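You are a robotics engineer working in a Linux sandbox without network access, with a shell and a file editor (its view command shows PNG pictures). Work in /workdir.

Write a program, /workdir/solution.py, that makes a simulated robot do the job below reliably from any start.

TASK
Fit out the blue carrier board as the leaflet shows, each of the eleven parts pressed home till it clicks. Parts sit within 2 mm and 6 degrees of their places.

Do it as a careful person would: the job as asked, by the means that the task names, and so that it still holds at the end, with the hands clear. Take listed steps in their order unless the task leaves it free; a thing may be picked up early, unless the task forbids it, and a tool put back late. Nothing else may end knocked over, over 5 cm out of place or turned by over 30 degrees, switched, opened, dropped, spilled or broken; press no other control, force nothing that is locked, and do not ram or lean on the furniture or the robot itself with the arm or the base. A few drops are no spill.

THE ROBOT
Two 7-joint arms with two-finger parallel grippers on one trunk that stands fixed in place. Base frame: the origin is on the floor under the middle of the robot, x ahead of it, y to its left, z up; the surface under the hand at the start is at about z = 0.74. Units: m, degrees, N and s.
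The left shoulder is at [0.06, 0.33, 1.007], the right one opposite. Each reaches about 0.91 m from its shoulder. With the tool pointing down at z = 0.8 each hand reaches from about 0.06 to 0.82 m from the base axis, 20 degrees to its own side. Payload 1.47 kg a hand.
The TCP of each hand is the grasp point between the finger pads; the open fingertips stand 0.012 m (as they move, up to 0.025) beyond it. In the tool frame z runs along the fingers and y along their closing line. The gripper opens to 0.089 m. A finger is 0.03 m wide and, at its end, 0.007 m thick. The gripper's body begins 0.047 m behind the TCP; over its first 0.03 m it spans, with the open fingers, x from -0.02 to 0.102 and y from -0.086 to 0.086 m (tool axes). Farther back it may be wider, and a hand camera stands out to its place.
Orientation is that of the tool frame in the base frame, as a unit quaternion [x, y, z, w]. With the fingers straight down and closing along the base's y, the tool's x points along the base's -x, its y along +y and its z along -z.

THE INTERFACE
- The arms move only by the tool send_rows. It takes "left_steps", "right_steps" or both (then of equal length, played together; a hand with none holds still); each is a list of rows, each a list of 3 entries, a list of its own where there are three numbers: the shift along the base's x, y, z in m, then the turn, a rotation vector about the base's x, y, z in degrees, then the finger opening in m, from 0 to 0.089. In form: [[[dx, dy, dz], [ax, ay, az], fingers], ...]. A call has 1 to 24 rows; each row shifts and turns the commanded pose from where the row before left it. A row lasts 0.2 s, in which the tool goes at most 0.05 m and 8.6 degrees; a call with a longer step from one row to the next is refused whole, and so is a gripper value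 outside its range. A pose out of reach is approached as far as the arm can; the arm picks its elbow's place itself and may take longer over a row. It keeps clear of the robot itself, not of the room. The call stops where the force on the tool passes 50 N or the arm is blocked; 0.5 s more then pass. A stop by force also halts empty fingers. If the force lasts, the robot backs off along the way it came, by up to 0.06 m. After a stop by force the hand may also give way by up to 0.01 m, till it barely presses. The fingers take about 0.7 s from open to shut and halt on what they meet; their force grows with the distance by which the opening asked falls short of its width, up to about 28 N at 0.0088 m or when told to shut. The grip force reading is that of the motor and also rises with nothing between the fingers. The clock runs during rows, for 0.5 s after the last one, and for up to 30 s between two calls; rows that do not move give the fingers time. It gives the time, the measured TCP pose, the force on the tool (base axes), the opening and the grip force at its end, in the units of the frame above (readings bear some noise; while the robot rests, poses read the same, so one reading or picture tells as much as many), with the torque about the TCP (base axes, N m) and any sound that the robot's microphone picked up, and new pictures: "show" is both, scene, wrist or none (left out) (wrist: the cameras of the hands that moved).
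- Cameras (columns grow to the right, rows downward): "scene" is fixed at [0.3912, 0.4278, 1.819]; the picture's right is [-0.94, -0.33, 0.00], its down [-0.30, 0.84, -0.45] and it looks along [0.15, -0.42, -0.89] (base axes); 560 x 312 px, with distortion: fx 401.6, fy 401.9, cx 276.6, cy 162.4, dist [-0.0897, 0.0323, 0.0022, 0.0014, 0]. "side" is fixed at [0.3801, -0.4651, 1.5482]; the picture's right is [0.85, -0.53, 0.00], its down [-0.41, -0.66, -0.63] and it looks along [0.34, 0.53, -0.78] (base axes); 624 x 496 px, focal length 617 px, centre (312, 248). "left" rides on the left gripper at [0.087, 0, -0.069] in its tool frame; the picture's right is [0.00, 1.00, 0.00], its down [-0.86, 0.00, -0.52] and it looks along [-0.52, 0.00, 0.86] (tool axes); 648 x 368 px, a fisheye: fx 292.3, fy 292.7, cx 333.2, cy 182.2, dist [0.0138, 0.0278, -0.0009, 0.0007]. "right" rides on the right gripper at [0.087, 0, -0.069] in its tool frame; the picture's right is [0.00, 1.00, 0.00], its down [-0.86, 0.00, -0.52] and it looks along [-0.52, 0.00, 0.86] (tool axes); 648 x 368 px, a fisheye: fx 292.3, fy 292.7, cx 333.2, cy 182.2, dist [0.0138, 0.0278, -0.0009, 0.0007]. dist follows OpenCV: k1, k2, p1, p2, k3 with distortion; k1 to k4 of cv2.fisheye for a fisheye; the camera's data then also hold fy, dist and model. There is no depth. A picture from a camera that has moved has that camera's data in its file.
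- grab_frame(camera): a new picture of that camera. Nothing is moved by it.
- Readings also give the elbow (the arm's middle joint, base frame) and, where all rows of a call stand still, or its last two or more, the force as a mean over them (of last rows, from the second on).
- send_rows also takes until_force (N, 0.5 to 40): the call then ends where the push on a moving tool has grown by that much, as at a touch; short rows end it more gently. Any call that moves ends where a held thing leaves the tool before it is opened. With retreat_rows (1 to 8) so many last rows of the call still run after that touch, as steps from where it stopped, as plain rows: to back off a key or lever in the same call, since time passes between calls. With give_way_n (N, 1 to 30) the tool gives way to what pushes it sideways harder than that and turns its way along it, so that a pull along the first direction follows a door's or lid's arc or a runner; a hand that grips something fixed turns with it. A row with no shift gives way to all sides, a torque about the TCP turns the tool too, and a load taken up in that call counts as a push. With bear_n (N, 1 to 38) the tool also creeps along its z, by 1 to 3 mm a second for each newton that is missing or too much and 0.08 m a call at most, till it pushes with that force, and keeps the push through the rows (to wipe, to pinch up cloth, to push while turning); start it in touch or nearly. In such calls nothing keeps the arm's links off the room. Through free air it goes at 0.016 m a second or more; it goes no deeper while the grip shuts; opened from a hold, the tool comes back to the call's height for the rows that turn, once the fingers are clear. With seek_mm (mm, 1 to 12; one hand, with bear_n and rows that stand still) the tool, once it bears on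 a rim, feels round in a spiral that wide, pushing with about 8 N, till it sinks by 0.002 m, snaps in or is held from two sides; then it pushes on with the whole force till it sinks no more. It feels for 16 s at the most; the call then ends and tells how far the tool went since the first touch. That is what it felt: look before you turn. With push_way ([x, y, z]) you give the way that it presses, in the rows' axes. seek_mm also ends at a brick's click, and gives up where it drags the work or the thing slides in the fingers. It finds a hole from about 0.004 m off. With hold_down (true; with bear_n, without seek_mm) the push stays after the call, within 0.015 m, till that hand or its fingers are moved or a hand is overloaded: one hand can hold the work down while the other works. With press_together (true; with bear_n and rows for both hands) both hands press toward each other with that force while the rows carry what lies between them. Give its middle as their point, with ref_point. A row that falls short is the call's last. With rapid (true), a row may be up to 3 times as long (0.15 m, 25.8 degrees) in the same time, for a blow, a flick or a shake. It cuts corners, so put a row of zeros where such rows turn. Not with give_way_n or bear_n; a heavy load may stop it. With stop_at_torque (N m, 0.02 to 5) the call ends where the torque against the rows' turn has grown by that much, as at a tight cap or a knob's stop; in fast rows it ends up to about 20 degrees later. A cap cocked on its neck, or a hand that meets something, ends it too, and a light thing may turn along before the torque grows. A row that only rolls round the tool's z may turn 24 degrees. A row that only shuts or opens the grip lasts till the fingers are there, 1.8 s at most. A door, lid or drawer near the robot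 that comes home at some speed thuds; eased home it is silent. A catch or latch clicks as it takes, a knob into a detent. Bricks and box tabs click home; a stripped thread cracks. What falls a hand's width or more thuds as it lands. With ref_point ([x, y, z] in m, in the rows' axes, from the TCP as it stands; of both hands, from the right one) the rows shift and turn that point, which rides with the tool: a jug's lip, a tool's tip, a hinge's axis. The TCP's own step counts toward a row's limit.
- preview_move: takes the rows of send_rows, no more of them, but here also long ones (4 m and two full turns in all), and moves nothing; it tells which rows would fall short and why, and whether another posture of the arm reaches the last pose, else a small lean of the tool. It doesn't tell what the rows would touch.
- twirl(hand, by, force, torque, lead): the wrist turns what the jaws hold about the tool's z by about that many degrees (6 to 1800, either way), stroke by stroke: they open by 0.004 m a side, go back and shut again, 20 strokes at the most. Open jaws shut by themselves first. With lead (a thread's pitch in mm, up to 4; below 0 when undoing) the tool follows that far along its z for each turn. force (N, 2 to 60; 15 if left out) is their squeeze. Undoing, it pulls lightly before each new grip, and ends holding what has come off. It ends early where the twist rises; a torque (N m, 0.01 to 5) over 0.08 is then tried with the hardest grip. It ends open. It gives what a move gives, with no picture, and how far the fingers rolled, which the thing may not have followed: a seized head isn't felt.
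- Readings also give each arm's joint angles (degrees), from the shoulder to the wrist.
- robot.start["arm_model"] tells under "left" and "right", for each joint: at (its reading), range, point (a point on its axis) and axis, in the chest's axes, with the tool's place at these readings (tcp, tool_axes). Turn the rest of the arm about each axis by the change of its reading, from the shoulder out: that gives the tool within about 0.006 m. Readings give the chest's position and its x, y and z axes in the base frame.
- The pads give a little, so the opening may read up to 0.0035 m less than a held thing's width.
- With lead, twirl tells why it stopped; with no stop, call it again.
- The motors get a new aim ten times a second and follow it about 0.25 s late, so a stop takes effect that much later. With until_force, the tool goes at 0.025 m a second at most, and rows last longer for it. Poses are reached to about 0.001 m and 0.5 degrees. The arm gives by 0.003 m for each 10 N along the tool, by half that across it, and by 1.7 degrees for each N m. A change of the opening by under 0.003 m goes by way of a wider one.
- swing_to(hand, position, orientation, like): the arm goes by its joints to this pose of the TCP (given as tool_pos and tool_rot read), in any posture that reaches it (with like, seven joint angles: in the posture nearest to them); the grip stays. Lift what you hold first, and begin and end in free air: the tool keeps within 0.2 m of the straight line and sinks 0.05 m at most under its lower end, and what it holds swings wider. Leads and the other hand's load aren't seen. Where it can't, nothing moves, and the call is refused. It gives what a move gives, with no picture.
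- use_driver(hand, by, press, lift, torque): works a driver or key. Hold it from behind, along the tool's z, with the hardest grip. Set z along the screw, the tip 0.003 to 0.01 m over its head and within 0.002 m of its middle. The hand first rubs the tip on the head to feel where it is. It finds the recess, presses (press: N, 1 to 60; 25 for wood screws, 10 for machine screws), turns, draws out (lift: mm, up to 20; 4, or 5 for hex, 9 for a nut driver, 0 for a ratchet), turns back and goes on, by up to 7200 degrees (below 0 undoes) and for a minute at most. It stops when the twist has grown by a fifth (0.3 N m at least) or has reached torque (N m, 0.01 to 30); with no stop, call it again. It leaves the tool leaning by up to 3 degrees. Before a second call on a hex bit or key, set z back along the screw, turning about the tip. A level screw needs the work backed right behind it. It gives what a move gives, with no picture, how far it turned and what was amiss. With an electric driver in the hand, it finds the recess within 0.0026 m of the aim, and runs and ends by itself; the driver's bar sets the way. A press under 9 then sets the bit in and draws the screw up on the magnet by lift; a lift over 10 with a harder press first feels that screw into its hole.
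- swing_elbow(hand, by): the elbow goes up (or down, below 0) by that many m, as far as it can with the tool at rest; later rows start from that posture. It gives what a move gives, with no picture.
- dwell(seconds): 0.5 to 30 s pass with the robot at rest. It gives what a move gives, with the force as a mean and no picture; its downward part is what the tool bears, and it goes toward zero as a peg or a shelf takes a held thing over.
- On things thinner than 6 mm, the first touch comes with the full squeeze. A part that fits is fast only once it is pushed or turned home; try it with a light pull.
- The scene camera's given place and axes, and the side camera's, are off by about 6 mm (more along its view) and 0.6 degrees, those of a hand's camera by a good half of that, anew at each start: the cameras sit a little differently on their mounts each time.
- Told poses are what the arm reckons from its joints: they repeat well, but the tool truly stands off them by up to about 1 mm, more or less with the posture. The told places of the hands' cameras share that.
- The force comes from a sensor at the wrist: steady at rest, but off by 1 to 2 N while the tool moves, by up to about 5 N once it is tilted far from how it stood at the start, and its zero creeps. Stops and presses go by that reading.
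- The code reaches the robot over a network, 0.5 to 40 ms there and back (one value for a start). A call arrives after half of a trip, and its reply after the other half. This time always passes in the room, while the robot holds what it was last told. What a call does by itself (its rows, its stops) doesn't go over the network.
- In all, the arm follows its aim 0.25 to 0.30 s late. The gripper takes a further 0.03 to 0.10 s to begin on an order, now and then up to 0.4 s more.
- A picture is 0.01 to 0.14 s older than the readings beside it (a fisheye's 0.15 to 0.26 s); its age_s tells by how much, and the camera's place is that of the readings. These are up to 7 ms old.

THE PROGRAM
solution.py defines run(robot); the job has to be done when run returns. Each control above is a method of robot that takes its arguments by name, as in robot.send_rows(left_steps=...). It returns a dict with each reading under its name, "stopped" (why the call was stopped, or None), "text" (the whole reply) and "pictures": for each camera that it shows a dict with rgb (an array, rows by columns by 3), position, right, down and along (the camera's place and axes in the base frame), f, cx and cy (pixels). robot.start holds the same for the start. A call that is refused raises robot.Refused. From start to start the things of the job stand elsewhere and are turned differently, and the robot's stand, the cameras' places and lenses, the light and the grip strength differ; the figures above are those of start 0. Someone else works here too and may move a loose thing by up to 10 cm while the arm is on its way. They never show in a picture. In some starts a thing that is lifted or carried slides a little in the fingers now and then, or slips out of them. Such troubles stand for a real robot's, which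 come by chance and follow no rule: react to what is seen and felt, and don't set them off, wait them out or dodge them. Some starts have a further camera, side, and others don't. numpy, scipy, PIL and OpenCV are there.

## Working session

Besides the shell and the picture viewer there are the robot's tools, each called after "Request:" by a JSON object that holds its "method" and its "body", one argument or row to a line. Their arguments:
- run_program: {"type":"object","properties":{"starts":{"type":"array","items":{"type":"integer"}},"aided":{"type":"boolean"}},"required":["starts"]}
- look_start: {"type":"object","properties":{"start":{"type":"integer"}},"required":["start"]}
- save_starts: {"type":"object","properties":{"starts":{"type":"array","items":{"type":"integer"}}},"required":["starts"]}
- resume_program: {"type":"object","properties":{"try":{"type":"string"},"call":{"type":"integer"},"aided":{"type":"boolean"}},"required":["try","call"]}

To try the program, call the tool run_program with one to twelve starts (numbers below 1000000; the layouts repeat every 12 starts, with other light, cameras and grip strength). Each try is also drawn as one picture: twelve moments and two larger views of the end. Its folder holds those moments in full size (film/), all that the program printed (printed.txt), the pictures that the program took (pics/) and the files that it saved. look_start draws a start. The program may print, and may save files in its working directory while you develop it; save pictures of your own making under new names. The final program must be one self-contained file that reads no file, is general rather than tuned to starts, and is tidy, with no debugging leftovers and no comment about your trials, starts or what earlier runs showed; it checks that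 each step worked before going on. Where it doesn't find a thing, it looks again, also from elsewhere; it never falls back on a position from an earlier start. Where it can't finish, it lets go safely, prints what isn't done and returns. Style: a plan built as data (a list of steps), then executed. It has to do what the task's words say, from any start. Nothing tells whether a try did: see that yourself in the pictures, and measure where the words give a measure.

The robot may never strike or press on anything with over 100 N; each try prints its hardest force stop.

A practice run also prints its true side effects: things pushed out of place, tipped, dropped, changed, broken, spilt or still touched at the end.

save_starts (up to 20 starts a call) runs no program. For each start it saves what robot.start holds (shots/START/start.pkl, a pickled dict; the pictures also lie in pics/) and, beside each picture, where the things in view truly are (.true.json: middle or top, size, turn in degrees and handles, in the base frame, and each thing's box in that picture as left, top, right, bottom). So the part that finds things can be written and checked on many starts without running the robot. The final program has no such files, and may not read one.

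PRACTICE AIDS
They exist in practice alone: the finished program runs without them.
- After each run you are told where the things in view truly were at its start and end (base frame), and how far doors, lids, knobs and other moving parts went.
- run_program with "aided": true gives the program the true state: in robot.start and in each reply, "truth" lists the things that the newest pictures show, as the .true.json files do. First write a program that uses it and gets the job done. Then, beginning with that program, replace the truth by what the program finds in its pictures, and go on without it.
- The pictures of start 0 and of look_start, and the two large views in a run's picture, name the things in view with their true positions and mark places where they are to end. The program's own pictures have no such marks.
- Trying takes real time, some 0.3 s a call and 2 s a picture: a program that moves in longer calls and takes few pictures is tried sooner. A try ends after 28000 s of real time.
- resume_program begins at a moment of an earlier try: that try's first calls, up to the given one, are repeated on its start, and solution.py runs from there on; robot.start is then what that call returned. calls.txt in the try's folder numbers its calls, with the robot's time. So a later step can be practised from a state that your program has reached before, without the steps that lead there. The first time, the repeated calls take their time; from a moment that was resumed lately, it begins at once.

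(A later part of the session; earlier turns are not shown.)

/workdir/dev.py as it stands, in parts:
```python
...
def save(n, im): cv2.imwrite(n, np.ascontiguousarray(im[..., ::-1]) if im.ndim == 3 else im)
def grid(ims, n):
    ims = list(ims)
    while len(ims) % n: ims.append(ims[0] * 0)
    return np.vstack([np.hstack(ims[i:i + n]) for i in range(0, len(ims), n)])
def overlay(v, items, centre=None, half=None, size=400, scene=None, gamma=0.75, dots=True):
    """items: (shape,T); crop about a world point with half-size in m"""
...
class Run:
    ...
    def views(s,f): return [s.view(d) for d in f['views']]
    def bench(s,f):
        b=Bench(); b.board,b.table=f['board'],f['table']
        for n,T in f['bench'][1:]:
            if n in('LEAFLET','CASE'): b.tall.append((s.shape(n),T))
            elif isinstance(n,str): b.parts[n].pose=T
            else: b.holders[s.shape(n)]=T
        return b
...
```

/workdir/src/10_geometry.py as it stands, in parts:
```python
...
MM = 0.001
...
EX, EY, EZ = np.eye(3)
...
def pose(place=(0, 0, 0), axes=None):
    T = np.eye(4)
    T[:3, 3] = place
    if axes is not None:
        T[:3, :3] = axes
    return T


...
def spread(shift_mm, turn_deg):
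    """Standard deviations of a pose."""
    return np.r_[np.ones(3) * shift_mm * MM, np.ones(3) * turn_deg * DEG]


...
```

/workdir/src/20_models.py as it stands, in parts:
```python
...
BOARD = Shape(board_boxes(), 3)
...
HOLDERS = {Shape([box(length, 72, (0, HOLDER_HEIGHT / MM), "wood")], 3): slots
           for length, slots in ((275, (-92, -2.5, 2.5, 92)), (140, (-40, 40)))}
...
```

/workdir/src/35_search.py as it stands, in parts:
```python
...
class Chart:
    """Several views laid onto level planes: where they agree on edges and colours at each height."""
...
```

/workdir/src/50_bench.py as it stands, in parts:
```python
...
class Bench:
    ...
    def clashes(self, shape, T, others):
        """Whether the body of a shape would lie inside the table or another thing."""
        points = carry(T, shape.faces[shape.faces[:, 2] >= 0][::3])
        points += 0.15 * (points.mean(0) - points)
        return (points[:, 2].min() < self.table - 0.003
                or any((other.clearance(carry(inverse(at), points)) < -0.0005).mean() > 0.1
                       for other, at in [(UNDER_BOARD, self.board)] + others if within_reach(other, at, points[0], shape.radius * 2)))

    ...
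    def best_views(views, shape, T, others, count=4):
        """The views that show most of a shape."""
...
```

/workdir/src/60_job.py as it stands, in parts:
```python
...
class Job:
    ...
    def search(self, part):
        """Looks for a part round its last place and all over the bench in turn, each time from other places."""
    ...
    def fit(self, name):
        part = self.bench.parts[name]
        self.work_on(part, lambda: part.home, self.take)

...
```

Request:
{"method": "run_program", "body": {
  "starts": [7,11,4,14],
  "aided": true
}}

```text
start 7: the program ran to its end; ended at 948 s after 690 calls; force stops 0; side effects: none; picture: runs/018_start7/film.png
truly, at the start (base frame, m): red node module middle [0.694, 0.162, 0.77], turned -84.0 degrees; yellow node module middle [0.595, 0.195, 0.77], turned -84.0 degrees; green node module middle [0.689, 0.204, 0.77], turned -84.0 degrees; orange node module middle [0.599, 0.153, 0.77], turned -84.0 degrees; clock card middle [0.626, -0.143, 0.765], turned -91.0 degrees; purple radio stick middle [0.625, -0.184, 0.767], turned -91.0 degrees; power module middle [0.738, 0.055, 0.746], turned 155.0 degrees; grey relay middle [0.435, 0.082, 0.748], turned -6.0 degrees; red fuse middle [0.46, -0.026, 0.743], turned 53.0 degrees; blue fuse middle [0.749, -0.079, 0.743], turned 60.0 degrees; copper chip cooler middle [0.428, -0.19, 0.749], turned 7.0 degrees; yellow deck middle [0.527, -0.28, 0.757], turned -93.0 degrees; card holder middle [0.586, -0.163, 0.747], turned -91.0 degrees; blue deck middle [0.667, -0.28, 0.757], turned -87.0 degrees; green deck middle [0.527, -0.432, 0.757], turned -92.0 degrees; yellow patch lead middle [0.53, 0.283, 0.743]
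truly, at the end (base frame, m): red node module middle [0.657, 0.07, 0.786], turned -90.0 degrees; yellow node module middle [0.657, 0.03, 0.786], turned -90.0 degrees; green node module middle [0.657, -0.01, 0.786], turned -90.0 degrees; orange node module middle [0.657, -0.05, 0.786], turned -90.0 degrees; clock card middle [0.54, -0.01, 0.78], turned -90.0 degrees; purple radio stick middle [0.54, -0.05, 0.783], turned -90.0 degrees; power module middle [0.503, 0.07, 0.782], turned -90.0 degrees; grey relay middle [0.494, 0.03, 0.78], turned -90.0 degrees; red fuse middle [0.495, -0.01, 0.776], turned -90.0 degrees; blue fuse middle [0.495, -0.05, 0.775], turned -90.0 degrees; copper chip cooler middle [0.537, 0.036, 0.771], turned 90.0 degrees; blue patch lead middle [0.529, 0.452, 0.743]; green deck middle [0.527, -0.432, 0.757], turned -92.0 degrees; green patch lead middle [0.529, 0.538, 0.743]; red patch lead middle [0.529, 0.367, 0.743]; stack base middle [0.537, -0.61, 0.75], turned -90.0 degrees
.6 -0.2]
  face on: 0.56 0.76 [-0.4  0.   0.1 -0.  -1.8  0. ]
  aim: board 0.69 [-0.3  0.2  0.3  0.1 -0.   0. ]
     [ 0.1 -0.7  2.4] [ 0.  -0.4  6.4  0.1 -0.1  0.1] [] 6.0
     [ 1.8 -0.6  3.7] [ 0.   0.1  5.4 -0.1 -0.1 -0.1] [] 6.0
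     [1.2 0.  6.2] [-0.2  0.   4.9  0.  -0.2 -0. ] [] 6.0
     [-0.2 -0.7  9. ] [-0.4 -0.1  3.9  0.  -0.2 -0. ] [] 6.0
     [ 0.4  0.  11.1] [ 0.1  0.1  3.1 -0.3  0.1 -0. ] [] 6.0
     [ 0.5  0.2 13.3] [ 0.   0.   2.7 -0.2 -0.1 -0. ] [] 6.0
     [ 2.1  1.6 11.1] [-0.3  0.  -0.  -0.1 -0.2  0.1] ['heard: snap'] 6.0
  blue fuse seated: 0.44 0.88 [ 0.  -0.2 -0.2  0.   0.2 -0.1]
fit red fuse
  [call 575 t 782 real 852]
  seen from above: 0.58 0.57 0.58 0.57 [ 0.   0.2 -0.   0.1  0.   1.6]
  left grip put_down 4.4 play 7 [-0.1 -0.2  0.4 -0.  -0.   0. ]
  width 26.7 0.0 [-1.7  0.2  7.3]
the fingers did not close on the red fuse
red fuse: 0.35 True [ 0.4509 -0.0523  0.7423]
  seen from above: 0.72 0.66 0.72 0.66 [-0.3 -0.6 -0.   0.5 -0.7 -1.3]
  left grip hand_over 2.7 play 2 [ 0.6 -0.   0.  -0.2  0.1  0.3]
  width 18.3 18.4 [ 0.  -0.6 -0.3]
  in the giving hand: 0.54 0.44 [-0.1  2.  -2.6  1.1  0.   0.1]
  right grip press_home 0.9 play 7 [ 0.  -0.3 -0.  -0.1  0.   0. ]
  width 6.0 6.0 [-0.3 -0.1 -0.1]
  face on: 0.57 0.81 [-0.6  0.   1.9  0.  -0.9  0. ]
  aim: board 0.47 [ 0.  -0.4  0.1 -0.   0.   0. ]
     [-0.7  0.4  2.6] [ 0.4  0.6  6.8  0.3 -0.   0.1] [] 6.0
     [-0.2  0.9  4.3] [ 0.4  0.9  6.1  0.1  0.2 -0. ] [] 6.0
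     [-0.4  0.4  7.7] [ 0.3  0.9  5.6  0.2 -0.   0.1] [] 6.0
     [0.  0.8 9.7] [-0.   0.8  4.7  0.3 -0.1  0.1] [] 6.0
     [ 1.   0.4 11.7] [ 0.3  0.8  4.   0.  -0.   0.1] [] 6.0
     [ 2.3  2.  10. ] [-0.3  0.8  1.2  0.1 -0.  -0. ] ['heard: snap'] 6.0
  red fuse seated: 0.65 0.79 [-0.   0.2 -0.  -0.8 -0.5 -0. ]
check
  [call 673 t 924 real 1009]
  red module seated: 0.68 0.81 [-0.1 -0.1 -1.4  0.2 -0.3  0.1]
  yellow module seated: 0.59 0.86 [-0.2  0.1 -0.9  0.2 -0.4 -0.2]
  green module seated: 0.56 0.76 [-0.3 -0.3 -0.7 -0.1 -0.3  0. ]
  orange module seated: 0.58 0.79 [-0.3 -0.4 -0.4 -0.4 -0.4  0.2]
  cooler seated: 0.58 0.81 [ 0.1 -0.  -0.3  0.7  0.8 -0. ]
  radio seated: 0.49 0.76 [ 0.2 -0.1 -0.6  0.8 -0.1 -0.5]
  clock seated: 0.56 0.46 [-0.2 -0.2  0.5  0.1 -0.5  0.1]
  relay seated: 0.56 0.93 [ 0.4 -0.1 -0.9 -0.4 -0.2  0.3]
  power module seated: 0.52 0.69 [ 0.1  0.2 -0.6  0.3  0.7  0.5]
  blue fuse seated: 0.44 0.92 [ 0.2 -0.1  0.4  0.8  2.3  0. ]
  red fuse seated: 0.56 0.64 [ 0.2  0.3  0.6 -0.2  0.6 -0. ]

start 11: the program ran to its end; ended at 912 s after 679 calls; force stops 0; side effects: none; picture: runs/018_start11/film.png
truly, at the start (base frame, m): red node module middle [0.717, 0.103, 0.77], turned -90.0 degrees; yellow node module middle [0.622, 0.145, 0.77], turned -90.0 degrees; green node module middle [0.717, 0.145, 0.77], turned -90.0 degrees; orange node module middle [0.622, 0.103, 0.77], turned -90.0 degrees; clock card middle [0.714, -0.184, 0.765], turned -90.0 degrees; purple radio stick middle [0.714, -0.226, 0.767], turned -90.0 degrees; power module middle [0.666, 0.195, 0.75], turned -75.0 degrees; grey relay middle [0.419, 0.064, 0.748], turned 150.0 degrees; red fuse middle [0.414, -0.005, 0.743], turned 10.0 degrees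; blue fuse middle [0.767, -0.067, 0.743], turned 122.0 degrees; copper chip cooler middle [0.428, -0.093, 0.749], turned 178.0 degrees; red patch lead middle [0.529, 0.317, 0.743]; yellow patch lead middle [0.53, 0.233, 0.743]; blue patch lead middle [0.529, 0.402, 0.743]; yellow patch plug middle [0.621, 0.254, 0.746], turned -90.0 degrees; red patch plug middle [0.621, 0.296, 0.746], turned -90.0 degrees
truly, at the end (base frame, m): red node module middle [0.657, 0.02, 0.786], turned -90.0 degrees; yellow node module middle [0.657, -0.02, 0.786], turned -90.0 degrees; green node module middle [0.657, -0.06, 0.786], turned -90.0 degrees; orange node module middle [0.657, -0.1, 0.786], turned -90.0 degrees; clock card middle [0.54, -0.06, 0.78], turned -90.0 degrees; purple radio stick middle [0.54, -0.1, 0.784], turned -90.0 degrees; power module middle [0.503, 0.02, 0.782], turned -90.0 degrees; grey relay middle [0.495, -0.02, 0.78], turned -90.0 degrees; red fuse middle [0.494, -0.06, 0.775], turned 90.0 degrees; blue fuse middle [0.495, -0.1, 0.775], turned -90.0 degrees; copper chip cooler middle [0.537, -0.014, 0.771], turned 90.0 degrees; green deck middle [0.527, -0.482, 0.757], turned -92.0 degrees; green patch lead middle [0.529, 0.488, 0.743]; blue patch lead middle [0.529, 0.402, 0.743]; yellow deck middle [0.527, -0.33, 0.757], turned -93.0 degrees; red patch lead middle [0.529, 0.317, 0.743]
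 0.3 -0.  -0.1  0. ]
  width 18.3 18.4 [-0.2 -0.6  0.1]
  in the giving hand: 0.61 0.71 [ 0.  -0.2 -1.9  2.3 -0.  -0.1]
  left grip press_home 1.3 play 7 [ 0.2 -0.4  0.3  0.2 -0.  -0.3]
  width 6.0 6.1 [ 0.9 -0.2  0.2]
  face on: 0.66 0.74 [-0.4 -0.   0.8  0.   1.1 -0. ]
  aim: board 0.63 [-0.4  0.2  0.4  0.1 -0.  -0. ]
     [0.3 0.2 2.1] [-0.2  0.   6.9  0.  -0.1  0.2] [] 6.1
     [ 0.6 -0.4  3.8] [-0.3  0.   6.  -0.1 -0.1  0.2] [] 6.1
     [ 0.4 -0.9  6.8] [-0.3 -0.1  5.5  0.  -0.1  0.1] [] 6.1
     [ 1.7 -1.3  8.1] [-0.1  0.4  4.3 -0.2  0.1  0.1] [] 6.1
     [ 0.7 -0.3 10.5] [-0.1  0.3  3.7 -0.2  0.2  0.1] [] 6.1
     [ 0.9 -1.  12.9] [-0.1  0.1  3.3  0.1  0.2  0. ] [] 6.1
     [ 0.8 -0.9 13.4] [0.  0.  0.1 0.3 0.3 0.2] ['heard: snap'] 6.1
  blue fuse seated: 0.65 0.80 [ 0.   0.1 -0.4 -0.6  0.  -0.2]
fit red fuse
  [call 596 t 806 real 883]
  seen from above: 0.74 0.70 0.74 0.70 [-0.6 -0.2 -0.  -0.2 -0.2 -0.1]
  right grip hand_over 2.0 play 7 [ 0.6 -0.4 -0.1 -0.2  0.1 -0. ]
  width 18.3 18.4 [-0.2 -0.9  0.5]
REFUSED swing_to it found no way there; nothing moved
  in the giving hand: 0.58 0.56 [ 0.  -1.  -1.8  2.7  0.  -0.2]
  left grip press_home 1.7 play 7 [-0.5 -0.1  0.5 -0.2 -0.1 -0. ]
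  width 6.0 6.1 [1.  0.  0.2]
  face on: 0.48 0.47 [ 0.5 -0.   0.8  0.   0.7 -0.1]
  aim: board 0.52 [ 0.1 -0.3  0.7  0.   0.   0. ]
     [-0.2 -0.2  3.2] [-0.3 -0.4  5.3  0.1  0.  -0.1] [] 6.1
     [-0.7  0.   6.3] [-0.4 -0.1  4.3 -0.  -0.1 -0.1] [] 6.1
     [ 0.8 -0.4  8. ] [-0.2 -0.   3.8 -0.1  0.1 -0.1] [] 6.1
     [ 0.7 -0.8 10.3] [-0.3 -0.   3.1 -0.3  0.  -0.2] [] 6.1
     [ 0.4 -1.  12.8] [-0.4  0.1  2.3 -0.3 -0.1 -0. ] [] 6.1
     [ 2.8 -2.8 10.6] [-0.1  0.3 -0.4 -0.3  0.  -0. ] ['heard: snap'] 6.1
  red fuse seated: 0.74 0.82 [-0.  -0.  -0.4  1.  -0.5 -0.1]
check
  [call 661 t 889 real 983]
  red module seated: 0.66 0.79 [-0.   0.1 -0.2  0.7 -0.3 -0. ]
  yellow module seated: 0.65 0.87 [-0.2 -0.3 -0.4  0.5 -0.6  0. ]
  green module seated: 0.63 0.73 [-0.3  0.1  0.1  0.2 -0.7  0.1]
  orange module seated: 0.71 0.80 [-0.1  0.  -0.4 -0.5 -0.5  0.1]
  cooler seated: 0.65 0.80 [-0.1 -0.2 -0.2  1.2  1.  -0. ]
  radio seated: 0.60 0.81 [-0.1  0.2  1.1  0.3  0.1 -0.6]
  clock seated: 0.55 0.54 [-0.  -0.2  0.6  0.5  1.  -0. ]
  relay seated: 0.57 0.91 [ 0.2  0.2 -0.8  0.8  0.6  0. ]
  power module seated: 0.51 0.70 [ 0.4  0.2  0.3 -1.1  2.   0.4]
  blue fuse seated: 0.53 0.91 [-0.1  0.  -0.4  0.2  0.  -0.1]
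  red fuse seated: 0.54 0.87 [-0.3 -0.  -0.2 -0.7 -1.4 -0.1]

start 4: the program ran to its end; ended at 1343 s after 906 calls; force stops 0; side effects: none; picture: runs/018_start4/film.png
truly, at the start (base frame, m): red node module middle [0.72, 0.197, 0.77], turned -92.0 degrees; yellow node module middle [0.627, 0.243, 0.77], turned -92.0 degrees; green node module middle [0.722, 0.239, 0.77], turned -92.0 degrees; orange node module middle [0.625, 0.201, 0.77], turned -92.0 degrees; clock card middle [0.677, -0.08, 0.765], turned -86.0 degrees; purple radio stick middle [0.68, -0.121, 0.767], turned -86.0 degrees; power module middle [0.402, 0.117, 0.746], turned -176.0 degrees; grey relay middle [0.727, 0.047, 0.748], turned 163.0 degrees; red fuse middle [0.716, 0.004, 0.743], turned -27.0 degrees; blue fuse middle [0.455, 0.031, 0.743], turned -4.0 degrees; copper chip cooler middle [0.392, -0.015, 0.749], turned 109.0 degrees; yellow deck middle [0.527, -0.23, 0.757], turned -93.0 degrees; green patch lead middle [0.529, 0.588, 0.743]; card holder middle [0.639, -0.103, 0.747], turned -86.0 degrees; blue patch lead middle [0.529, 0.502, 0.743]; green deck middle [0.527, -0.382, 0.757], turned -92.0 degrees
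truly, at the end (base frame, m): red node module middle [0.657, 0.12, 0.786], turned -90.0 degrees; yellow node module middle [0.657, 0.0, 0.786], turned -90.0 degrees; green node module middle [0.657, 0.04, 0.787], turned -90.0 degrees; orange node module middle [0.657, 0.08, 0.787], turned -90.0 degrees; clock card middle [0.54, 0.04, 0.781], turned -90.0 degrees; purple radio stick middle [0.54, 0.0, 0.783], turned -90.0 degrees; power module middle [0.503, 0.12, 0.782], turned -90.0 degrees; grey relay middle [0.495, 0.08, 0.78], turned -90.0 degrees; red fuse middle [0.495, 0.04, 0.775], turned -90.0 degrees; blue fuse middle [0.495, 0.0, 0.776], turned 90.0 degrees; copper chip cooler middle [0.537, 0.086, 0.771], turned 90.0 degrees; blue patch lead middle [0.529, 0.502, 0.743]; red patch lead middle [0.529, 0.417, 0.743]; green deck middle [0.527, -0.382, 0.757], turned -92.0 degrees; stack base middle [0.537, -0.56, 0.75], turned -90.0 degrees; green patch lead middle [0.529, 0.588, 0.743]
 -0.3  0.4]
  right grip hand_over 2.0 play 7 [-0.2  0.3 -0.2 -0.2  0.   0.1]
  width 18.3 18.5 [ 0.1 -0.5  0.6]
REFUSED swing_to it found no way there; nothing moved
  in the giving hand: 0.41 0.66 [ 0.1 -2.4 -3.6 -0.3  0.   0.1]
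  left grip press_home 1.0 play 7 [ 0.   0.4 -0.   0.3  0.1 -0.3]
  width 6.0 6.0 [-0.5  0.1  0.4]
  face on: 0.52 0.85 [ 0.2 -0.   2.1  0.  -0.4 -0. ]
  aim: board 0.60 [-0.6  0.2  0.3  0.1 -0.  -0. ]
     [-0.5  0.   2.3] [ 0.5 -0.3  6.2  0.1 -0.1 -0.2] [] 6.0
     [ 0.1 -0.5  4.1] [ 0.1 -0.2  5.5 -0.  -0.2 -0.2] [] 6.0
     [0.5 0.1 7.4] [ 0.2 -0.5  4.8  0.1 -0.2 -0.1] [] 6.0
     [ 1.1 -0.7  8.7] [ 0.2 -0.3  4.3 -0.2  0.  -0.1] [] 6.0
     [ 1.5 -0.8 11.7] [ 0.5 -0.3  3.3 -0.  -0.2 -0.1] [] 6.0
     [ 2.1 -1.3 10.3] [ 0.4 -0.3  0.3 -0.  -0.2 -0.1] ['heard: snap'] 6.0
  blue fuse seated: 0.51 0.70 [-0.  -0.1  0.5 -0.1  0.6 -0. ]
fit red fuse
  [call 835 t 1248 real 1555]
  seen from above: 0.72 0.59 0.72 0.59 [ 0.8 -0.3 -0.  -0.   0.2  0.1]
  left grip hand_over 2.0 play 7 [ 0.4  0.5  0.4 -0.3  0.  -0. ]
  width 18.3 18.5 [-0.5  0.1  0.2]
  in the giving hand: 0.70 0.58 [-0.2  0.7 -3.6 -4.8 -0.   0.1]
  right grip press_home 1.6 play 7 [0.7 0.8 0.3 0.2 0.1 0.2]
  width 6.0 6.0 [-1.  -1.8 -0.1]
  face on: 0.56 0.81 [-0.2 -0.   1.6 -0.  -1.1 -0.1]
  aim: board 0.60 [-0.6  0.3  0.5 -0.  -0.  -0. ]
     [-1.5  0.   2.4] [ 0.6 -0.1  6.3  0.1  0.2 -0.2] [] 6.0
     [-0.8  0.4  5.1] [ 0.6 -0.2  5.9  0.3 -0.  -0.1] [] 6.0
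     [-0.2  0.3  7.1] [ 0.6 -0.1  5.6  0.2  0.1 -0.3] [] 6.0
     [0.1 0.3 9.6] [ 0.3 -0.2  4.6  0.2 -0.2 -0.2] [] 6.0
     [ 0.   0.7 12.4] [ 0.6 -0.3  3.7  0.  -0.   0.1] [] 6.0
     [ 0.6  1.  10.9] [ 0.3 -0.2  0.4  0.  -0.   0.1] ['heard: snap'] 6.0
  red fuse seated: 0.49 0.48 [ 0.  -0.  -0.5 -0.2  0.6 -0.2]
check
  [call 887 t 1314 real 1639]
  red module seated: 0.70 0.81 [-0.1 -0.2 -1.2  0.5 -0.4 -0. ]
  yellow module seated: 0.60 0.21 [-0.3 -0.2 -1.1  0.3 -0.6 -0.1]
  green module seated: 0.64 0.75 [-0.5 -0.2 -0.5 -0.7 -0.4  0. ]
  orange module seated: 0.61 0.34 [-0.3 -0.3  0.1 -0.4 -0.9  0.2]
  cooler seated: 0.61 0.78 [ 0.1 -0.1 -0.6  0.5 -0.4 -0.1]
  radio seated: 0.51 0.70 [ 0.  -0.  -0.1 -0.2  0.2 -0.5]
  clock seated: 0.61 0.43 [-0.1 -0.1  1.2  0.7 -0.4 -0.2]
  relay seated: 0.58 0.92 [ 0.3 -0.1 -0.6  0.2 -0.4  0.5]
  power module seated: 0.56 0.74 [ 0.1  0.6 -0.6  0.2  0.4  0.4]
  blue fuse seated: 0.55 0.92 [ 0.1  0.2  1.   1.   1.6 -0.1]
  red fuse seated: 0.59 0.63 [ 0.5 -0.3 -0.1  0.1  1.2  0.1]

start 14: the program ran to its end; ended at 793 s after 599 calls; force stops 0; side effects: none; picture: runs/018_start14/film.png
truly, at the start (base frame, m): red node module middle [0.729, 0.15, 0.77], turned -91.0 degrees; yellow node module middle [0.634, 0.193, 0.77], turned -91.0 degrees; green node module middle [0.729, 0.192, 0.77], turned -91.0 degrees; orange node module middle [0.634, 0.151, 0.77], turned -91.0 degrees; clock card middle [0.654, -0.133, 0.765], turned -92.0 degrees; purple radio stick middle [0.653, -0.175, 0.767], turned -92.0 degrees; power module middle [0.435, 0.096, 0.746], turned 41.0 degrees; grey relay middle [0.405, -0.046, 0.748], turned -118.0 degrees; red fuse middle [0.501, -0.165, 0.743], turned 87.0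 degrees; blue fuse middle [0.523, 0.115, 0.745], turned -90.0 degrees; copper chip cooler middle [0.743, -0.05, 0.749], turned 156.0 degrees; yellow patch lead middle [0.53, 0.283, 0.743]; module holder middle [0.636, 0.171, 0.747], turned -91.0 degrees; yellow patch plug middle [0.621, 0.261, 0.746], turned -90.0 degrees; yellow patch plug middle [0.621, 0.304, 0.746], turned -90.0 degrees; red patch lead middle [0.529, 0.367, 0.743]
truly, at the end (base frame, m): red node module middle [0.657, 0.07, 0.786], turned -90.0 degrees; yellow node module middle [0.657, 0.03, 0.787], turned -90.0 degrees; green node module middle [0.657, -0.01, 0.786], turned -90.0 degrees; orange node module middle [0.657, -0.05, 0.787], turned -90.0 degrees; clock card middle [0.54, -0.01, 0.781], turned -90.0 degrees; purple radio stick middle [0.539, -0.05, 0.783], turned -90.0 degrees; power module middle [0.503, 0.07, 0.782], turned -90.0 degrees; grey relay middle [0.495, 0.03, 0.78], turned -90.0 degrees; red fuse middle [0.495, -0.01, 0.775], turned -90.0 degrees; blue fuse middle [0.495, -0.05, 0.776], turned 90.0 degrees; copper chip cooler middle [0.537, 0.036, 0.771], turned 90.0 degrees; green deck middle [0.527, -0.432, 0.757], turned -92.0 degrees; blue patch lead middle [0.529, 0.452, 0.743]; green patch lead middle [0.529, 0.538, 0.743]; red patch lead middle [0.529, 0.367, 0.743]; stack base middle [0.537, -0.61, 0.75], turned -90.0 degrees
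m above: 0.63 0.60 0.65 0.60 [  0.1  -0.5  -0.    9.  178.7   0.9]
  right grip hand_over 2.0 play 7 [ 0.5  0.  -0.   0.  -0.   0.1]
  width 18.3 18.5 [-0.1 -0.1  0. ]
  in the giving hand: 0.62 0.82 [ 0.2 -0.5 -1.8  2.  -0.1 -0.2]
  left grip press_home 1.3 play 7 [ 0.1 -1.3 -1.1  0.2 -0.3 -0.1]
  width 6.0 6.3 [ 0.1  1.3 -0.5]
  face on: 0.56 0.74 [-0.  -0.   0.7  0.  -0.7 -0. ]
  aim: board 0.65 [-0.4  0.2  0.3  0.1 -0.1 -0. ]
     [-0.3  0.   2. ] [ 0.7 -0.   6.4 -0.1  0.   0.2] [] 5.9
     [ 0.9 -1.4  3. ] [ 0.1 -0.2  5.7  0.2 -0.2 -0.4] [] 5.9
     [-0.1 -0.4  6.4] [ 0.  -0.2  5.2  0.2 -0.1 -0.3] [] 5.9
     [ 0.4 -0.3  8.3] [-0.1 -0.1  4.1 -0.   0.  -0.2] [] 5.9
     [ 1.1 -1.2 10.9] [-0.2 -0.3  3.2  0.1  0.  -0.1] [] 5.9
     [ 1.5 -1.7  9.9] [-0.2 -0.1  0.2  0.1  0.2 -0.1] ['heard: snap'] 5.9
  blue fuse seated: 0.71 0.81 [-0.   0.   0.7 -0.3 -0.5  0.4]
fit red fuse
  [call 526 t 698 real 810]
  seen from above: 0.73 0.72 0.73 0.72 [-0.1 -0.8 -0.   0.4  0.   0.1]
  left grip hand_over 2.0 play 7 [-0.6 -0.  -0.8  0.2 -0.1 -0.1]
  width 18.3 18.5 [-0.1  0.  -0.1]
  in the giving hand: 0.55 0.45 [ 0.   2.5 -3.2  1.5 -0.1 -0. ]
  right grip press_home 1.0 play 7 [ 0.7 -0.2  0.6 -0.2 -0.1 -0. ]
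  width 6.0 6.3 [ 0.1 -0.6  0.2]
  face on: 0.51 0.73 [-0.2  0.   2.  -0.  -1.  -0. ]
  aim: board 0.62 [-0.1 -0.1  0.3 -0.  -0.  -0. ]
     [1.3 2.2 2.2] [ 0.8  0.5  5.5  0.4 -0.1  0.1] [] 5.9
     [0.3 1.7 4.8] [ 0.7  0.5  5.   0.4 -0.1  0. ] [] 5.9
     [0.8 1.3 7.6] [ 0.6  0.4  4.2  0.1 -0.   0. ] [] 5.9
     [-0.2  0.6  9.7] [ 0.6  0.5  3.3  0.1 -0.   0. ] [] 5.9
     [ 0.4  0.8 11.9] [ 0.5  0.6  2.6  0.2 -0.  -0.1] [] 5.9
     [ 1.9  1.5 10.2] [ 0.1  0.4 -0.4  0.2 -0.1 -0.1] ['heard: snap'] 5.9
  red fuse seated: 0.56 0.72 [ 0.   0.2 -0.8 -1.5  0.3 -0.2]
check
  [call 581 t 765 real 893]
  red module seated: 0.69 0.79 [-0.  -0.1 -1.6  0.4 -0.4 -0. ]
  yellow module seated: 0.65 0.85 [-0.3 -0.2 -0.5 -0.4 -0.9 -0.1]
  green module seated: 0.66 0.74 [-0.5  0.1 -0.4 -0.1 -0.4 -0. ]
  orange module seated: 0.63 0.80 [-0.5 -0.2  0.2 -0.6 -0.6  0.1]
  cooler seated: 0.67 0.74 [ 0.2  0.1  1.1  0.5  0.8 -0. ]
  radio seated: 0.52 0.74 [ 0.2 -0.2 -0.3 -0.8 -0.7 -0.5]
  clock seated: 0.59 0.47 [-0.2  0.2  0.6  0.6 -0.6 -0.2]
  relay seated: 0.60 0.93 [ 0.5  0.  -1.5 -0.   0.4  0.3]
  power module seated: 0.54 0.71 [ 0.2  0.3 -0.4 -0.1  0.2  0.4]
  blue fuse seated: 0.58 0.94 [ 0.   0.2  0.5  0.1  0.  -0.2]
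  red fuse seated: 0.62 0.74 [ 0.2  0.3 -0.1 -1.   0.7 -0.1]
```

```bash
cd /workdir; grep -v '^     \[' runs/018_start4/printed.txt | cut -c1-200 | grep -v "aim: board" | head -150
```

```text
survey
  [call 0 t 0 real 0]
red module: 0.11 False None
yellow module: 0.16 False [ 0.5618 -0.2006  0.7795]
green module: 0.00 False None
orange module: 0.15 False [0.6304 0.1892 0.7435]
clock: 0.31 True [ 0.6775 -0.0801  0.7535]
radio: 0.34 True [ 0.6804 -0.122   0.7535]
power module: 0.37 True [0.4142 0.117  0.746 ]
cooler: 0.32 True [ 0.3923 -0.0161  0.7395]
relay: 0.37 True [0.7361 0.0429 0.7473]
blue fuse: 0.52 True [0.4509 0.0307 0.7425]
red fuse: 0.45 True [0.713  0.0052 0.7425]
bring_out cooler
  [call 63 t 79 real 317]
bring_out relay
  [call 63 t 79 real 318]
  seen from above: 0.66 0.85 0.66 0.85 [ 0.1  0.5 -0.  -0.  -0.1 -0.2]
  left grip put_down 0.7 play 7 [ 0.2  0.4  0.2 -0.   0.1  0.2]
  width 22.6 23.2 [-0.3  0.  -0.4]
relay: 0.36 True [ 0.4254 -0.1097  0.7473]
bring_out power module
  [call 99 t 166 real 377]
bring_out blue fuse
  [call 99 t 166 real 377]
bring_out red fuse
  [call 99 t 166 real 377]
  seen from above: 0.67 0.73 0.67 0.73 [ 0.6  0.6 -0.   0.1 -0.  -0.2]
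  left grip put_down 1.9 play 4 [-0.2 -0.4  0.9 -0.1 -0.   0.1]
  width 19.2 19.2 [-0.5 -0.1 -0.2]
the red fuse slipped in the fingers
red fuse: 0.51 True [ 0.4015 -0.1642  0.7425]
fit red module
  [call 138 t 234 real 448]
red module: 0.13 False [ 0.6592 -0.3155  0.7713]
clock: 0.28 True [ 0.6776 -0.0801  0.7535]
radio: 0.35 True [ 0.6801 -0.122   0.7535]
red module: 0.15 False [ 0.6725 -0.3759  0.7463]
red module: 0.20 False [ 0.6708 -0.3746  0.7453]
clock: 0.26 True [ 0.6777 -0.0801  0.7535]
radio: 0.51 True [ 0.6804 -0.122   0.7535]
red module: 0.14 False [ 0.7123 -0.3779  0.7452]
the red module is not to be seen
red module: 0.17 False [ 0.7118 -0.3775  0.7467]
red module: 0.46 True [0.7204 0.197  0.7535]
clock: 0.28 True [ 0.6774 -0.08    0.7535]
radio: 0.36 True [ 0.6802 -0.1218  0.7535]
  seen from above: 0.67 0.75 0.67 0.75 [-0.3  0.2  0.   0.2 -0.2 -0. ]
  left grip press_home 0.4 play 7 [-0.1 -0.1 -0.1 -0.3  0.1  0.2]
  width 8.0 8.5 [-0.5  0.1  0.2]
  red module seated: 0.79 0.66 [ 0.   0.1 -0.3  0.2 -0.5  0.1]
fit yellow module
  [call 382 t 658 real 886]
yellow module: 0.33 True [0.6236 0.1977 0.7535]
  seen from above: 0.21 0.08 0.66 0.11 [   2.4    2.6    0.     1.3   -0.6 -178.7]
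  left grip press_home 0.4 play 7 [-0.4  0.2 -0.6 -0.2 -0.2 -0.2]
  width 8.0 8.5 [-0.2 -0.1  0.3]
  yellow module seated: 0.77 0.11 [ 0.  -0.  -0.1  0.2 -0.8 -0. ]
fit green module
  [call 439 t 733 real 968]
green module: 0.49 True [0.7221 0.2386 0.7535]
clock: 0.31 True [ 0.6775 -0.0799  0.7535]
radio: 0.34 True [ 0.6802 -0.1216  0.7535]
  seen from above: 0.69 0.49 0.69 0.49 [-0.5  0.5  0.   0.1 -0.1  0.3]
  left grip press_home 0.4 play 7 [ 0.3 -0.  -0.4  0.1  0.1 -0.2]
  width 8.0 8.5 [-0.5  0.   0.4]
  green module seated: 0.71 0.52 [-0.   0.3 -0.1 -0.5 -0.2  0.1]
fit orange module
  [call 514 t 840 real 1089]
orange module: 0.22 True [0.627  0.2423 0.7535]
  seen from above: 0.63 0.16 0.63 0.16 [ 0.5  0.4 -0.  -0.2 -1.   0.1]
  left grip press_home 0.4 play 7 [-0.3  0.3  0.2 -0.   0.1 -0.3]
  width 8.0 8.5 [-0.1  0.   0.4]
  orange module seated: 0.77 0.28 [-0.  -0.2  0.3  0.1 -0.1 -0.1]
fit cooler
  [call 567 t 906 real 1165]
  seen from above: 0.79 0.72 0.79 0.72 [ 0.4 -0.1 -0.   0.1  0.3  1.9]
  left grip press_home 0.5 play 7 [-0.1 -0.3  0.1 -0.4 -0.  -0. ]
  width 30.0 30.0 [-0.4 -0.2  0.3]
  cooler seated: 0.64 0.48 [-0.  -0.1  0.6  0.1  0.6  0. ]
fit radio
  [call 598 t 942 real 1205]
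  seen from above: 0.78 0.60 0.78 0.60 [ 0.3 -0.8 -0.  -0.7 -0.1 -0.8]
  right grip press_home 0.4 play 7 [-0.  -0.2 -0.6  0.1 -0.1  0. ]
  width 7.7 8.0 [ 0.   0.1 -0.1]
  radio seated: 0.77 0.53 [-0.1 -0.   1.5 -0.3 -0.4  0.1]
fit clock
  [call 631 t 985 real 1251]
  seen from above: 0.70 0.22 0.70 0.22 [ 0.3 -0.2 -0.  -0.9 -0.1  0.4]
  right grip press_home 0.4 play 7 [ 0.1  0.6 -0.1  0.2 -0.2 -0.1]
  width 6.8 7.3 [ 0.2 -0.2 -0.4]
  clock seated: 0.71 0.45 [-0.  -0.1  0.6 -0.2  0.1  0. ]
fit relay
  [call 660 t 1018 real 1290]
  seen from above: 0.65 0.85 0.65 0.85 [ 0.6 -0.8 -0.1 -0.6 -0.9  0. ]
  left grip hand_over 0.9 play 7 [ 0.5  0.1 -0.  -0.1  0.1 -0.2]
  width 22.6 22.7 [-0.1  0.1  0.3]
  in the giving hand: 0.64 0.48 [-0.1  2.6 -1.3  1.3 -0.2  0.1]
  right grip press_home 0.9 play 7 [ 0.2  0.   0.  -0.  -0.3  0.1]
  width 15.6 15.5 [-0.1 -0.2 -0.3]
  face on: 0.68 0.34 [ 0.3  0.   0.9 -0.   0.7 -0.1]
  relay seated: 0.69 0.75 [-0.   0.2  0.8 -0.4 -0.6  0.2]
fit power module
  [call 718 t 1092 real 1379]
  seen from above: 0.63 0.37 0.63 0.37 [ 0.5  0.5 -0.  -0.7 -0.3 -0. ]
  right grip hand_over 0.7 play 7 [ 1.1 -0.7  0.   0.1 -0.1 -0.1]
  width 42.0 42.0 [0.3 0.1 0. ]
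  in the giving hand: 0.56 0.27 [ 0.1  0.2 -0.4  1.3  0.1  0. ]
  left grip press_home 0.5 play 7 [ 0.1 -0.2  0.4  0.2  0.   0.1]
  width 11.5 12.0 [-0.4 -1.5  0.4]
  face on: 0.57 0.37 [ 0.   0.  -0.4 -0.  -0.3  0.1]
  power module seated: 0.46 0.25 [-0.  -0.1 -0.  -0.3  1.   0.2]
fit blue fuse
  [call 773 t 1164 real 1462]
  seen from above: 0.72 0.65 0.72 0.65 [-0.6 -0.1 -0.  -0.4 -0.3  0.4]
  right grip hand_over 2.0 play 7 [-0.2  0.3 -0.2 -0.2  0.   0.1]
  width 18.3 18.5 [ 0.1 -0.5  0.6]
REFUSED swing_to it found no way there; nothing moved
  in the giving hand: 0.41 0.66 [ 0.1 -2.4 -3.6 -0.3  0.   0.1]
  left grip press_home 1.0 play 7 [ 0.   0.4 -0.   0.3  0.1 -0.3]
  width 6.0 6.0 [-0.5  0.1  0.4]
  face on: 0.52 0.85 [ 0.2 -0.   2.1  0.  -0.4 -0. ]
  blue fuse seated: 0.51 0.70 [-0.  -0.1  0.5 -0.1  0.6 -0. ]
fit red fuse
  [call 835 t 1248 real 1555]
  seen from above: 0.72 0.59 0.72 0.59 [ 0.8 -0.3 -0.  -0.   0.2  0.1]
  left grip hand_over 2.0 play 7 [ 0.4  0.5  0.4 -0.3  0.  -0. ]
  width 18.3 18.5 [-0.5  0.1  0.2]
  in the giving hand: 0.70 0.58 [-0.2  0.7 -3.6 -4.8 -0.   0.1]
  right grip press_home 1.6 play 7 [0.7 0.8 0.3 0.2 0.1 0.2]
  width 6.0 6.0 [-1.  -1.8 -0.1]
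  face on: 0.56 0.81 [-0.2 -0.   1.6 -0.  -1.1 -0.1]
  red fuse seated: 0.49 0.48 [ 0.  -0.  -0.5 -0.2  0.6 -0.2]
check
  [call 887 t 1314 real 1639]
  red module seated: 0.70 0.81 [-0.1 -0.2 -1.2  0.5 -0.4 -0. ]
  yellow module seated: 0.60 0.21 [-0.3 -0.2 -1.1  0.3 -0.6 -0.1]
  green module seated: 0.64 0.75 [-0.5 -0.2 -0.5 -0.7 -0.4  0. ]
  orange module seated: 0.61 0.34 [-0.3 -0.3  0.1 -0.4 -0.9  0.2]
  cooler seated: 0.61 0.78 [ 0.1 -0.1 -0.6  0.5 -0.4 -0.1]
  radio seated: 0.51 0.70 [ 0.  -0.  -0.1 -0.2  0.2 -0.5]
  clock seated: 0.61 0.43 [-0.1 -0.1  1.2  0.7 -0.4 -0.2]
  relay seated: 0.58 0.92 [ 0.3 -0.1 -0.6  0.2 -0.4  0.5]
  power module seated: 0.56 0.74 [ 0.1  0.6 -0.6  0.2  0.4  0.4]
  blue fuse seated: 0.55 0.92 [ 0.1  0.2  1.   1.   1.6 -0.1]
  red fuse seated: 0.59 0.63 [ 0.5 -0.3 -0.1  0.1  1.2  0.1]
```

```bash
cd /workdir && for s in 7 11 14; do echo == $s; grep -v '^     \[' runs/018_start$s/printed.txt | cut -c1-200 | grep -v "aim: board\|seated\|\[call\|width\|face on\|giving\|seen from\|grip press_home" | tail -n +13; done
```

```text
== 7
bring_out cooler
bring_out relay
bring_out power module
  left grip put_down 0.8 play 7 [-0.4  0.7  0.3  0.1 -0.   0.2]
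power module: 0.39 True [ 0.3854 -0.0122  0.7458]
bring_out blue fuse
bring_out red fuse
fit red module
fit yellow module
fit green module
fit orange module
fit cooler
fit radio
fit clock
fit relay
  right grip hand_over 1.0 play 7 [ 0.3  0.5  0.1  0.  -0.2  0.2]
REFUSED swing_to it found no way there; nothing moved
fit power module
  right grip hand_over 0.5 play 7 [ 0.1 -0.4  0.1 -0.   0.1 -0. ]
fit blue fuse
  right grip put_down 1.5 play 7 [-0.1 -0.5  2.   0.2 -0.1 -0.2]
blue fuse: 0.41 True [ 0.3722 -0.0063  0.7423]
the blue fuse is not where it was
blue fuse: 0.43 True [ 0.3712 -0.0612  0.7423]
  left grip hand_over 2.0 play 7 [ 0.  -0.9  0.5  0.1 -0.   0.1]
fit red fuse
  left grip put_down 4.4 play 7 [-0.1 -0.2  0.4 -0.  -0.   0. ]
the fingers did not close on the red fuse
red fuse: 0.35 True [ 0.4509 -0.0523  0.7423]
  left grip hand_over 2.7 play 2 [ 0.6 -0.   0.  -0.2  0.1  0.3]
check
== 11
bring_out cooler
bring_out relay
bring_out power module
bring_out blue fuse
bring_out red fuse
fit red module
fit yellow module
fit green module
fit orange module
fit cooler
fit radio
fit clock
fit relay
  left grip hand_over 0.9 play 7 [ 1.   0.4 -0.1 -0.  -0.1  0.1]
REFUSED swing_to it found no way there; nothing moved
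fit power module
  left grip put_down 3.6 play 7 [-0.1 -5.3  5.5  0.  -0.1  0. ]
the fingers did not get down to the power module
power module: 0.29 True [0.669  0.1854 0.7444]
  left grip put_down 1.9 play 7 [-0.1  0.6  1.  -0.1  0.1  0.2]
the power module slipped in the fingers
power module: 0.33 True [0.3783 0.0596 0.7441]
  right grip hand_over 0.5 play 7 [ 0.1 -0.6 -0.7 -0.2  0.1  0. ]
fit blue fuse
  right grip put_down 2.3 play 7 [ 0.1 -0.7  0.5  0.2 -0.   0.2]
the fingers did not close on the blue fuse
blue fuse: 0.48 True [ 0.7766 -0.0675  0.7421]
  right grip put_down 2.9 play 7 [-0.2 -0.5  2.  -0.  -0.  -0.1]
blue fuse: 0.45 True [0.3669 0.0633 0.7421]
  right grip hand_over 2.0 play 7 [-0.2 -0.1  0.3 -0.  -0.1  0. ]
fit red fuse
  right grip hand_over 2.0 play 7 [ 0.6 -0.4 -0.1 -0.2  0.1 -0. ]
REFUSED swing_to it found no way there; nothing moved
check
== 14
bring_out cooler
bring_out relay
bring_out power module
bring_out blue fuse
bring_out red fuse
fit red module
fit yellow module
fit green module
fit orange module
fit cooler
fit radio
fit clock
fit relay
  left grip hand_over 0.9 play 7 [-0.1  0.3 -0.9  0.   0.   0.2]
the fingers did not close on the relay
relay: 0.35 True [0.3873 0.053  0.7469]
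  right grip hand_over 0.9 play 7 [ 0.3 -0.3 -0.3 -0.1  0.1 -0. ]
fit power module
  right grip hand_over 0.5 play 7 [ 0.2  0.3  0.4 -0.1  0.2  0.2]
fit blue fuse
  right grip put_down 1.0 play 7 [ 0.1  0.  -0.2 -0.2 -0.1  0.1]
blue fuse: 0.49 True [ 0.3983 -0.0075  0.7421]
  right grip hand_over 2.0 play 7 [ 0.5  0.  -0.   0.  -0.   0.1]
fit red fuse
  left grip hand_over 2.0 play 7 [-0.6 -0.  -0.8  0.2 -0.1 -0.1]
check
```

```bash
cd /workdir && cat > /tmp/t.py <<'E'
exec(open('/workdir/dev.py').read())
R=Run('018_start4'); f=R.F[0]; b=R.bench(f); vs=R.views(f); print([ (n if isinstance(n,str) else n[:2],T[:3,3].round(3)) for n,T in f['bench']])
chart=Chart(vs,[(BOARD,b.board)],b.board[:3,3],0.56,2.5*MM); H=list(HOLDERS)[0]; others=[(BOARD,b.board)]
G=chart.search(H,[pose(EZ*b.table)],range(0,180,2),count=5,allowed=lambda T:not b.clashes(H,T,others))
true=b.holders.get(H)
for T in G+[R.bench(R.F[-1]).holders[H]]:
    m=fit(b.best_views(vs,H,T,others),H,T,others,spread((8,8,0.3),(0.1,0.1,3)),(10,7,5,3,2)); print(T[:2,3],np.degrees(np.arctan2(T[1,0],T[0,0])).round(),m.pose[:2,3],round(m.edges,2),round(m.colour,2),round(m.merit,2))
save('v/a.png',grid([overlay(v,[(H,m.pose)],size=520) for v in b.best_views(vs,H,m.pose,others,6)],3))
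for run in ('018_start7','018_start11','018_start14','017_start0','017_start2','016_start5','016_start0'):
    R=Run(run); f=R.F[0]; b=R.bench(f); vs=R.views(f); others=[(BOARD,b.board)]
    print(run,[(round(m.edges,2),round(m.colour,2),round(m.merit,2)) for H,T in list(b.holders.items())+b.tall for m in [fit(b.best_views(vs,H,T,others),H,T,others,spread((8,8,0.3),(0.1,0.1,3)),(10,7,5,3,2))]])
E
python3 /tmp/t.py
```

```text
[('BOARD', array([0.587, 0.06 , 0.759])), (('HOLDER', 1), array([ 0.639, -0.104,  0.74 ])), ('LEAFLET', array([0.794, 0.043, 0.744])), ('CASE', array([0.76 , 0.308, 0.739]))]
[0.6298 0.2196] 178.0 [0.6289 0.2212] 0.5 0.56 0.27
[0.6698 0.2196] 178.0 [0.6732 0.2196] 0.35 0.49 0.16
[0.5948 0.2221] 178.0 [0.5955 0.2225] 0.41 0.52 0.2
[ 0.5698 -0.1079] 4.0 [ 0.5715 -0.1085] 0.33 0.5 0.14
[0.6273 0.1921] 2.0 [0.6289 0.1926] 0.16 0.41 0.05
[0.6289 0.2211] 178.0 [0.6289 0.2212] 0.5 0.56 0.28
018_start7 [(np.float64(0.54), np.float64(0.66), np.float64(0.34)), (np.float64(0.66), np.float64(0.91), np.float64(0.55)), (np.float64(0.84), np.float64(0.75), np.float64(0.66)), (np.float64(0.44), np.float64(0.64), np.float64(0.25))]
018_start11 [(np.float64(0.63), np.float64(0.72), np.float64(0.44)), (np.float64(0.66), np.float64(0.91), np.float64(0.55)), (np.float64(0.83), np.float64(0.74), np.float64(0.63)), (np.float64(0.56), np.float64(0.85), np.float64(0.42))]
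018_start14 [(np.float64(0.57), np.float64(0.63), np.float64(0.35)), (np.float64(0.7), np.float64(0.89), np.float64(0.58)), (np.float64(0.83), np.float64(0.75), np.float64(0.64)), (np.float64(0.43), np.float64(0.76), np.float64(0.27))]
017_start0 [(np.float64(0.62), np.float64(0.74), np.float64(0.44)), (np.float64(0.67), np.float64(0.91), np.float64(0.56)), (np.float64(0.9), np.float64(0.72), np.float64(0.69)), (np.float64(0.51), np.float64(0.91), np.float64(0.39))]
017_start2 [(np.float64(0.59), np.float64(0.69), np.float64(0.39)), (np.float64(0.68), np.float64(0.89), np.float64(0.55)), (np.float64(0.82), np.float64(0.77), np.float64(0.65)), (np.float64(0.51), np.float64(0.79), np.float64(0.35))]
016_start5 [(np.float64(0.5), np.float64(0.74), np.float64(0.33)), (np.float64(0.63), np.float64(0.9), np.float64(0.51)), (np.float64(0.79), np.float64(0.79), np.float64(0.62)), (np.float64(0.48), np.float64(0.74), np.float64(0.31))]
016_start0 [(np.float64(0.62), np.float64(0.74), np.float64(0.44)), (np.float64(0.65), np.float64(0.9), np.float64(0.53)), (np.float64(0.87), np.float64(0.72), np.float64(0.66)), (np.float64(0.47), np.float64(0.89), np.float64(0.35))]
```

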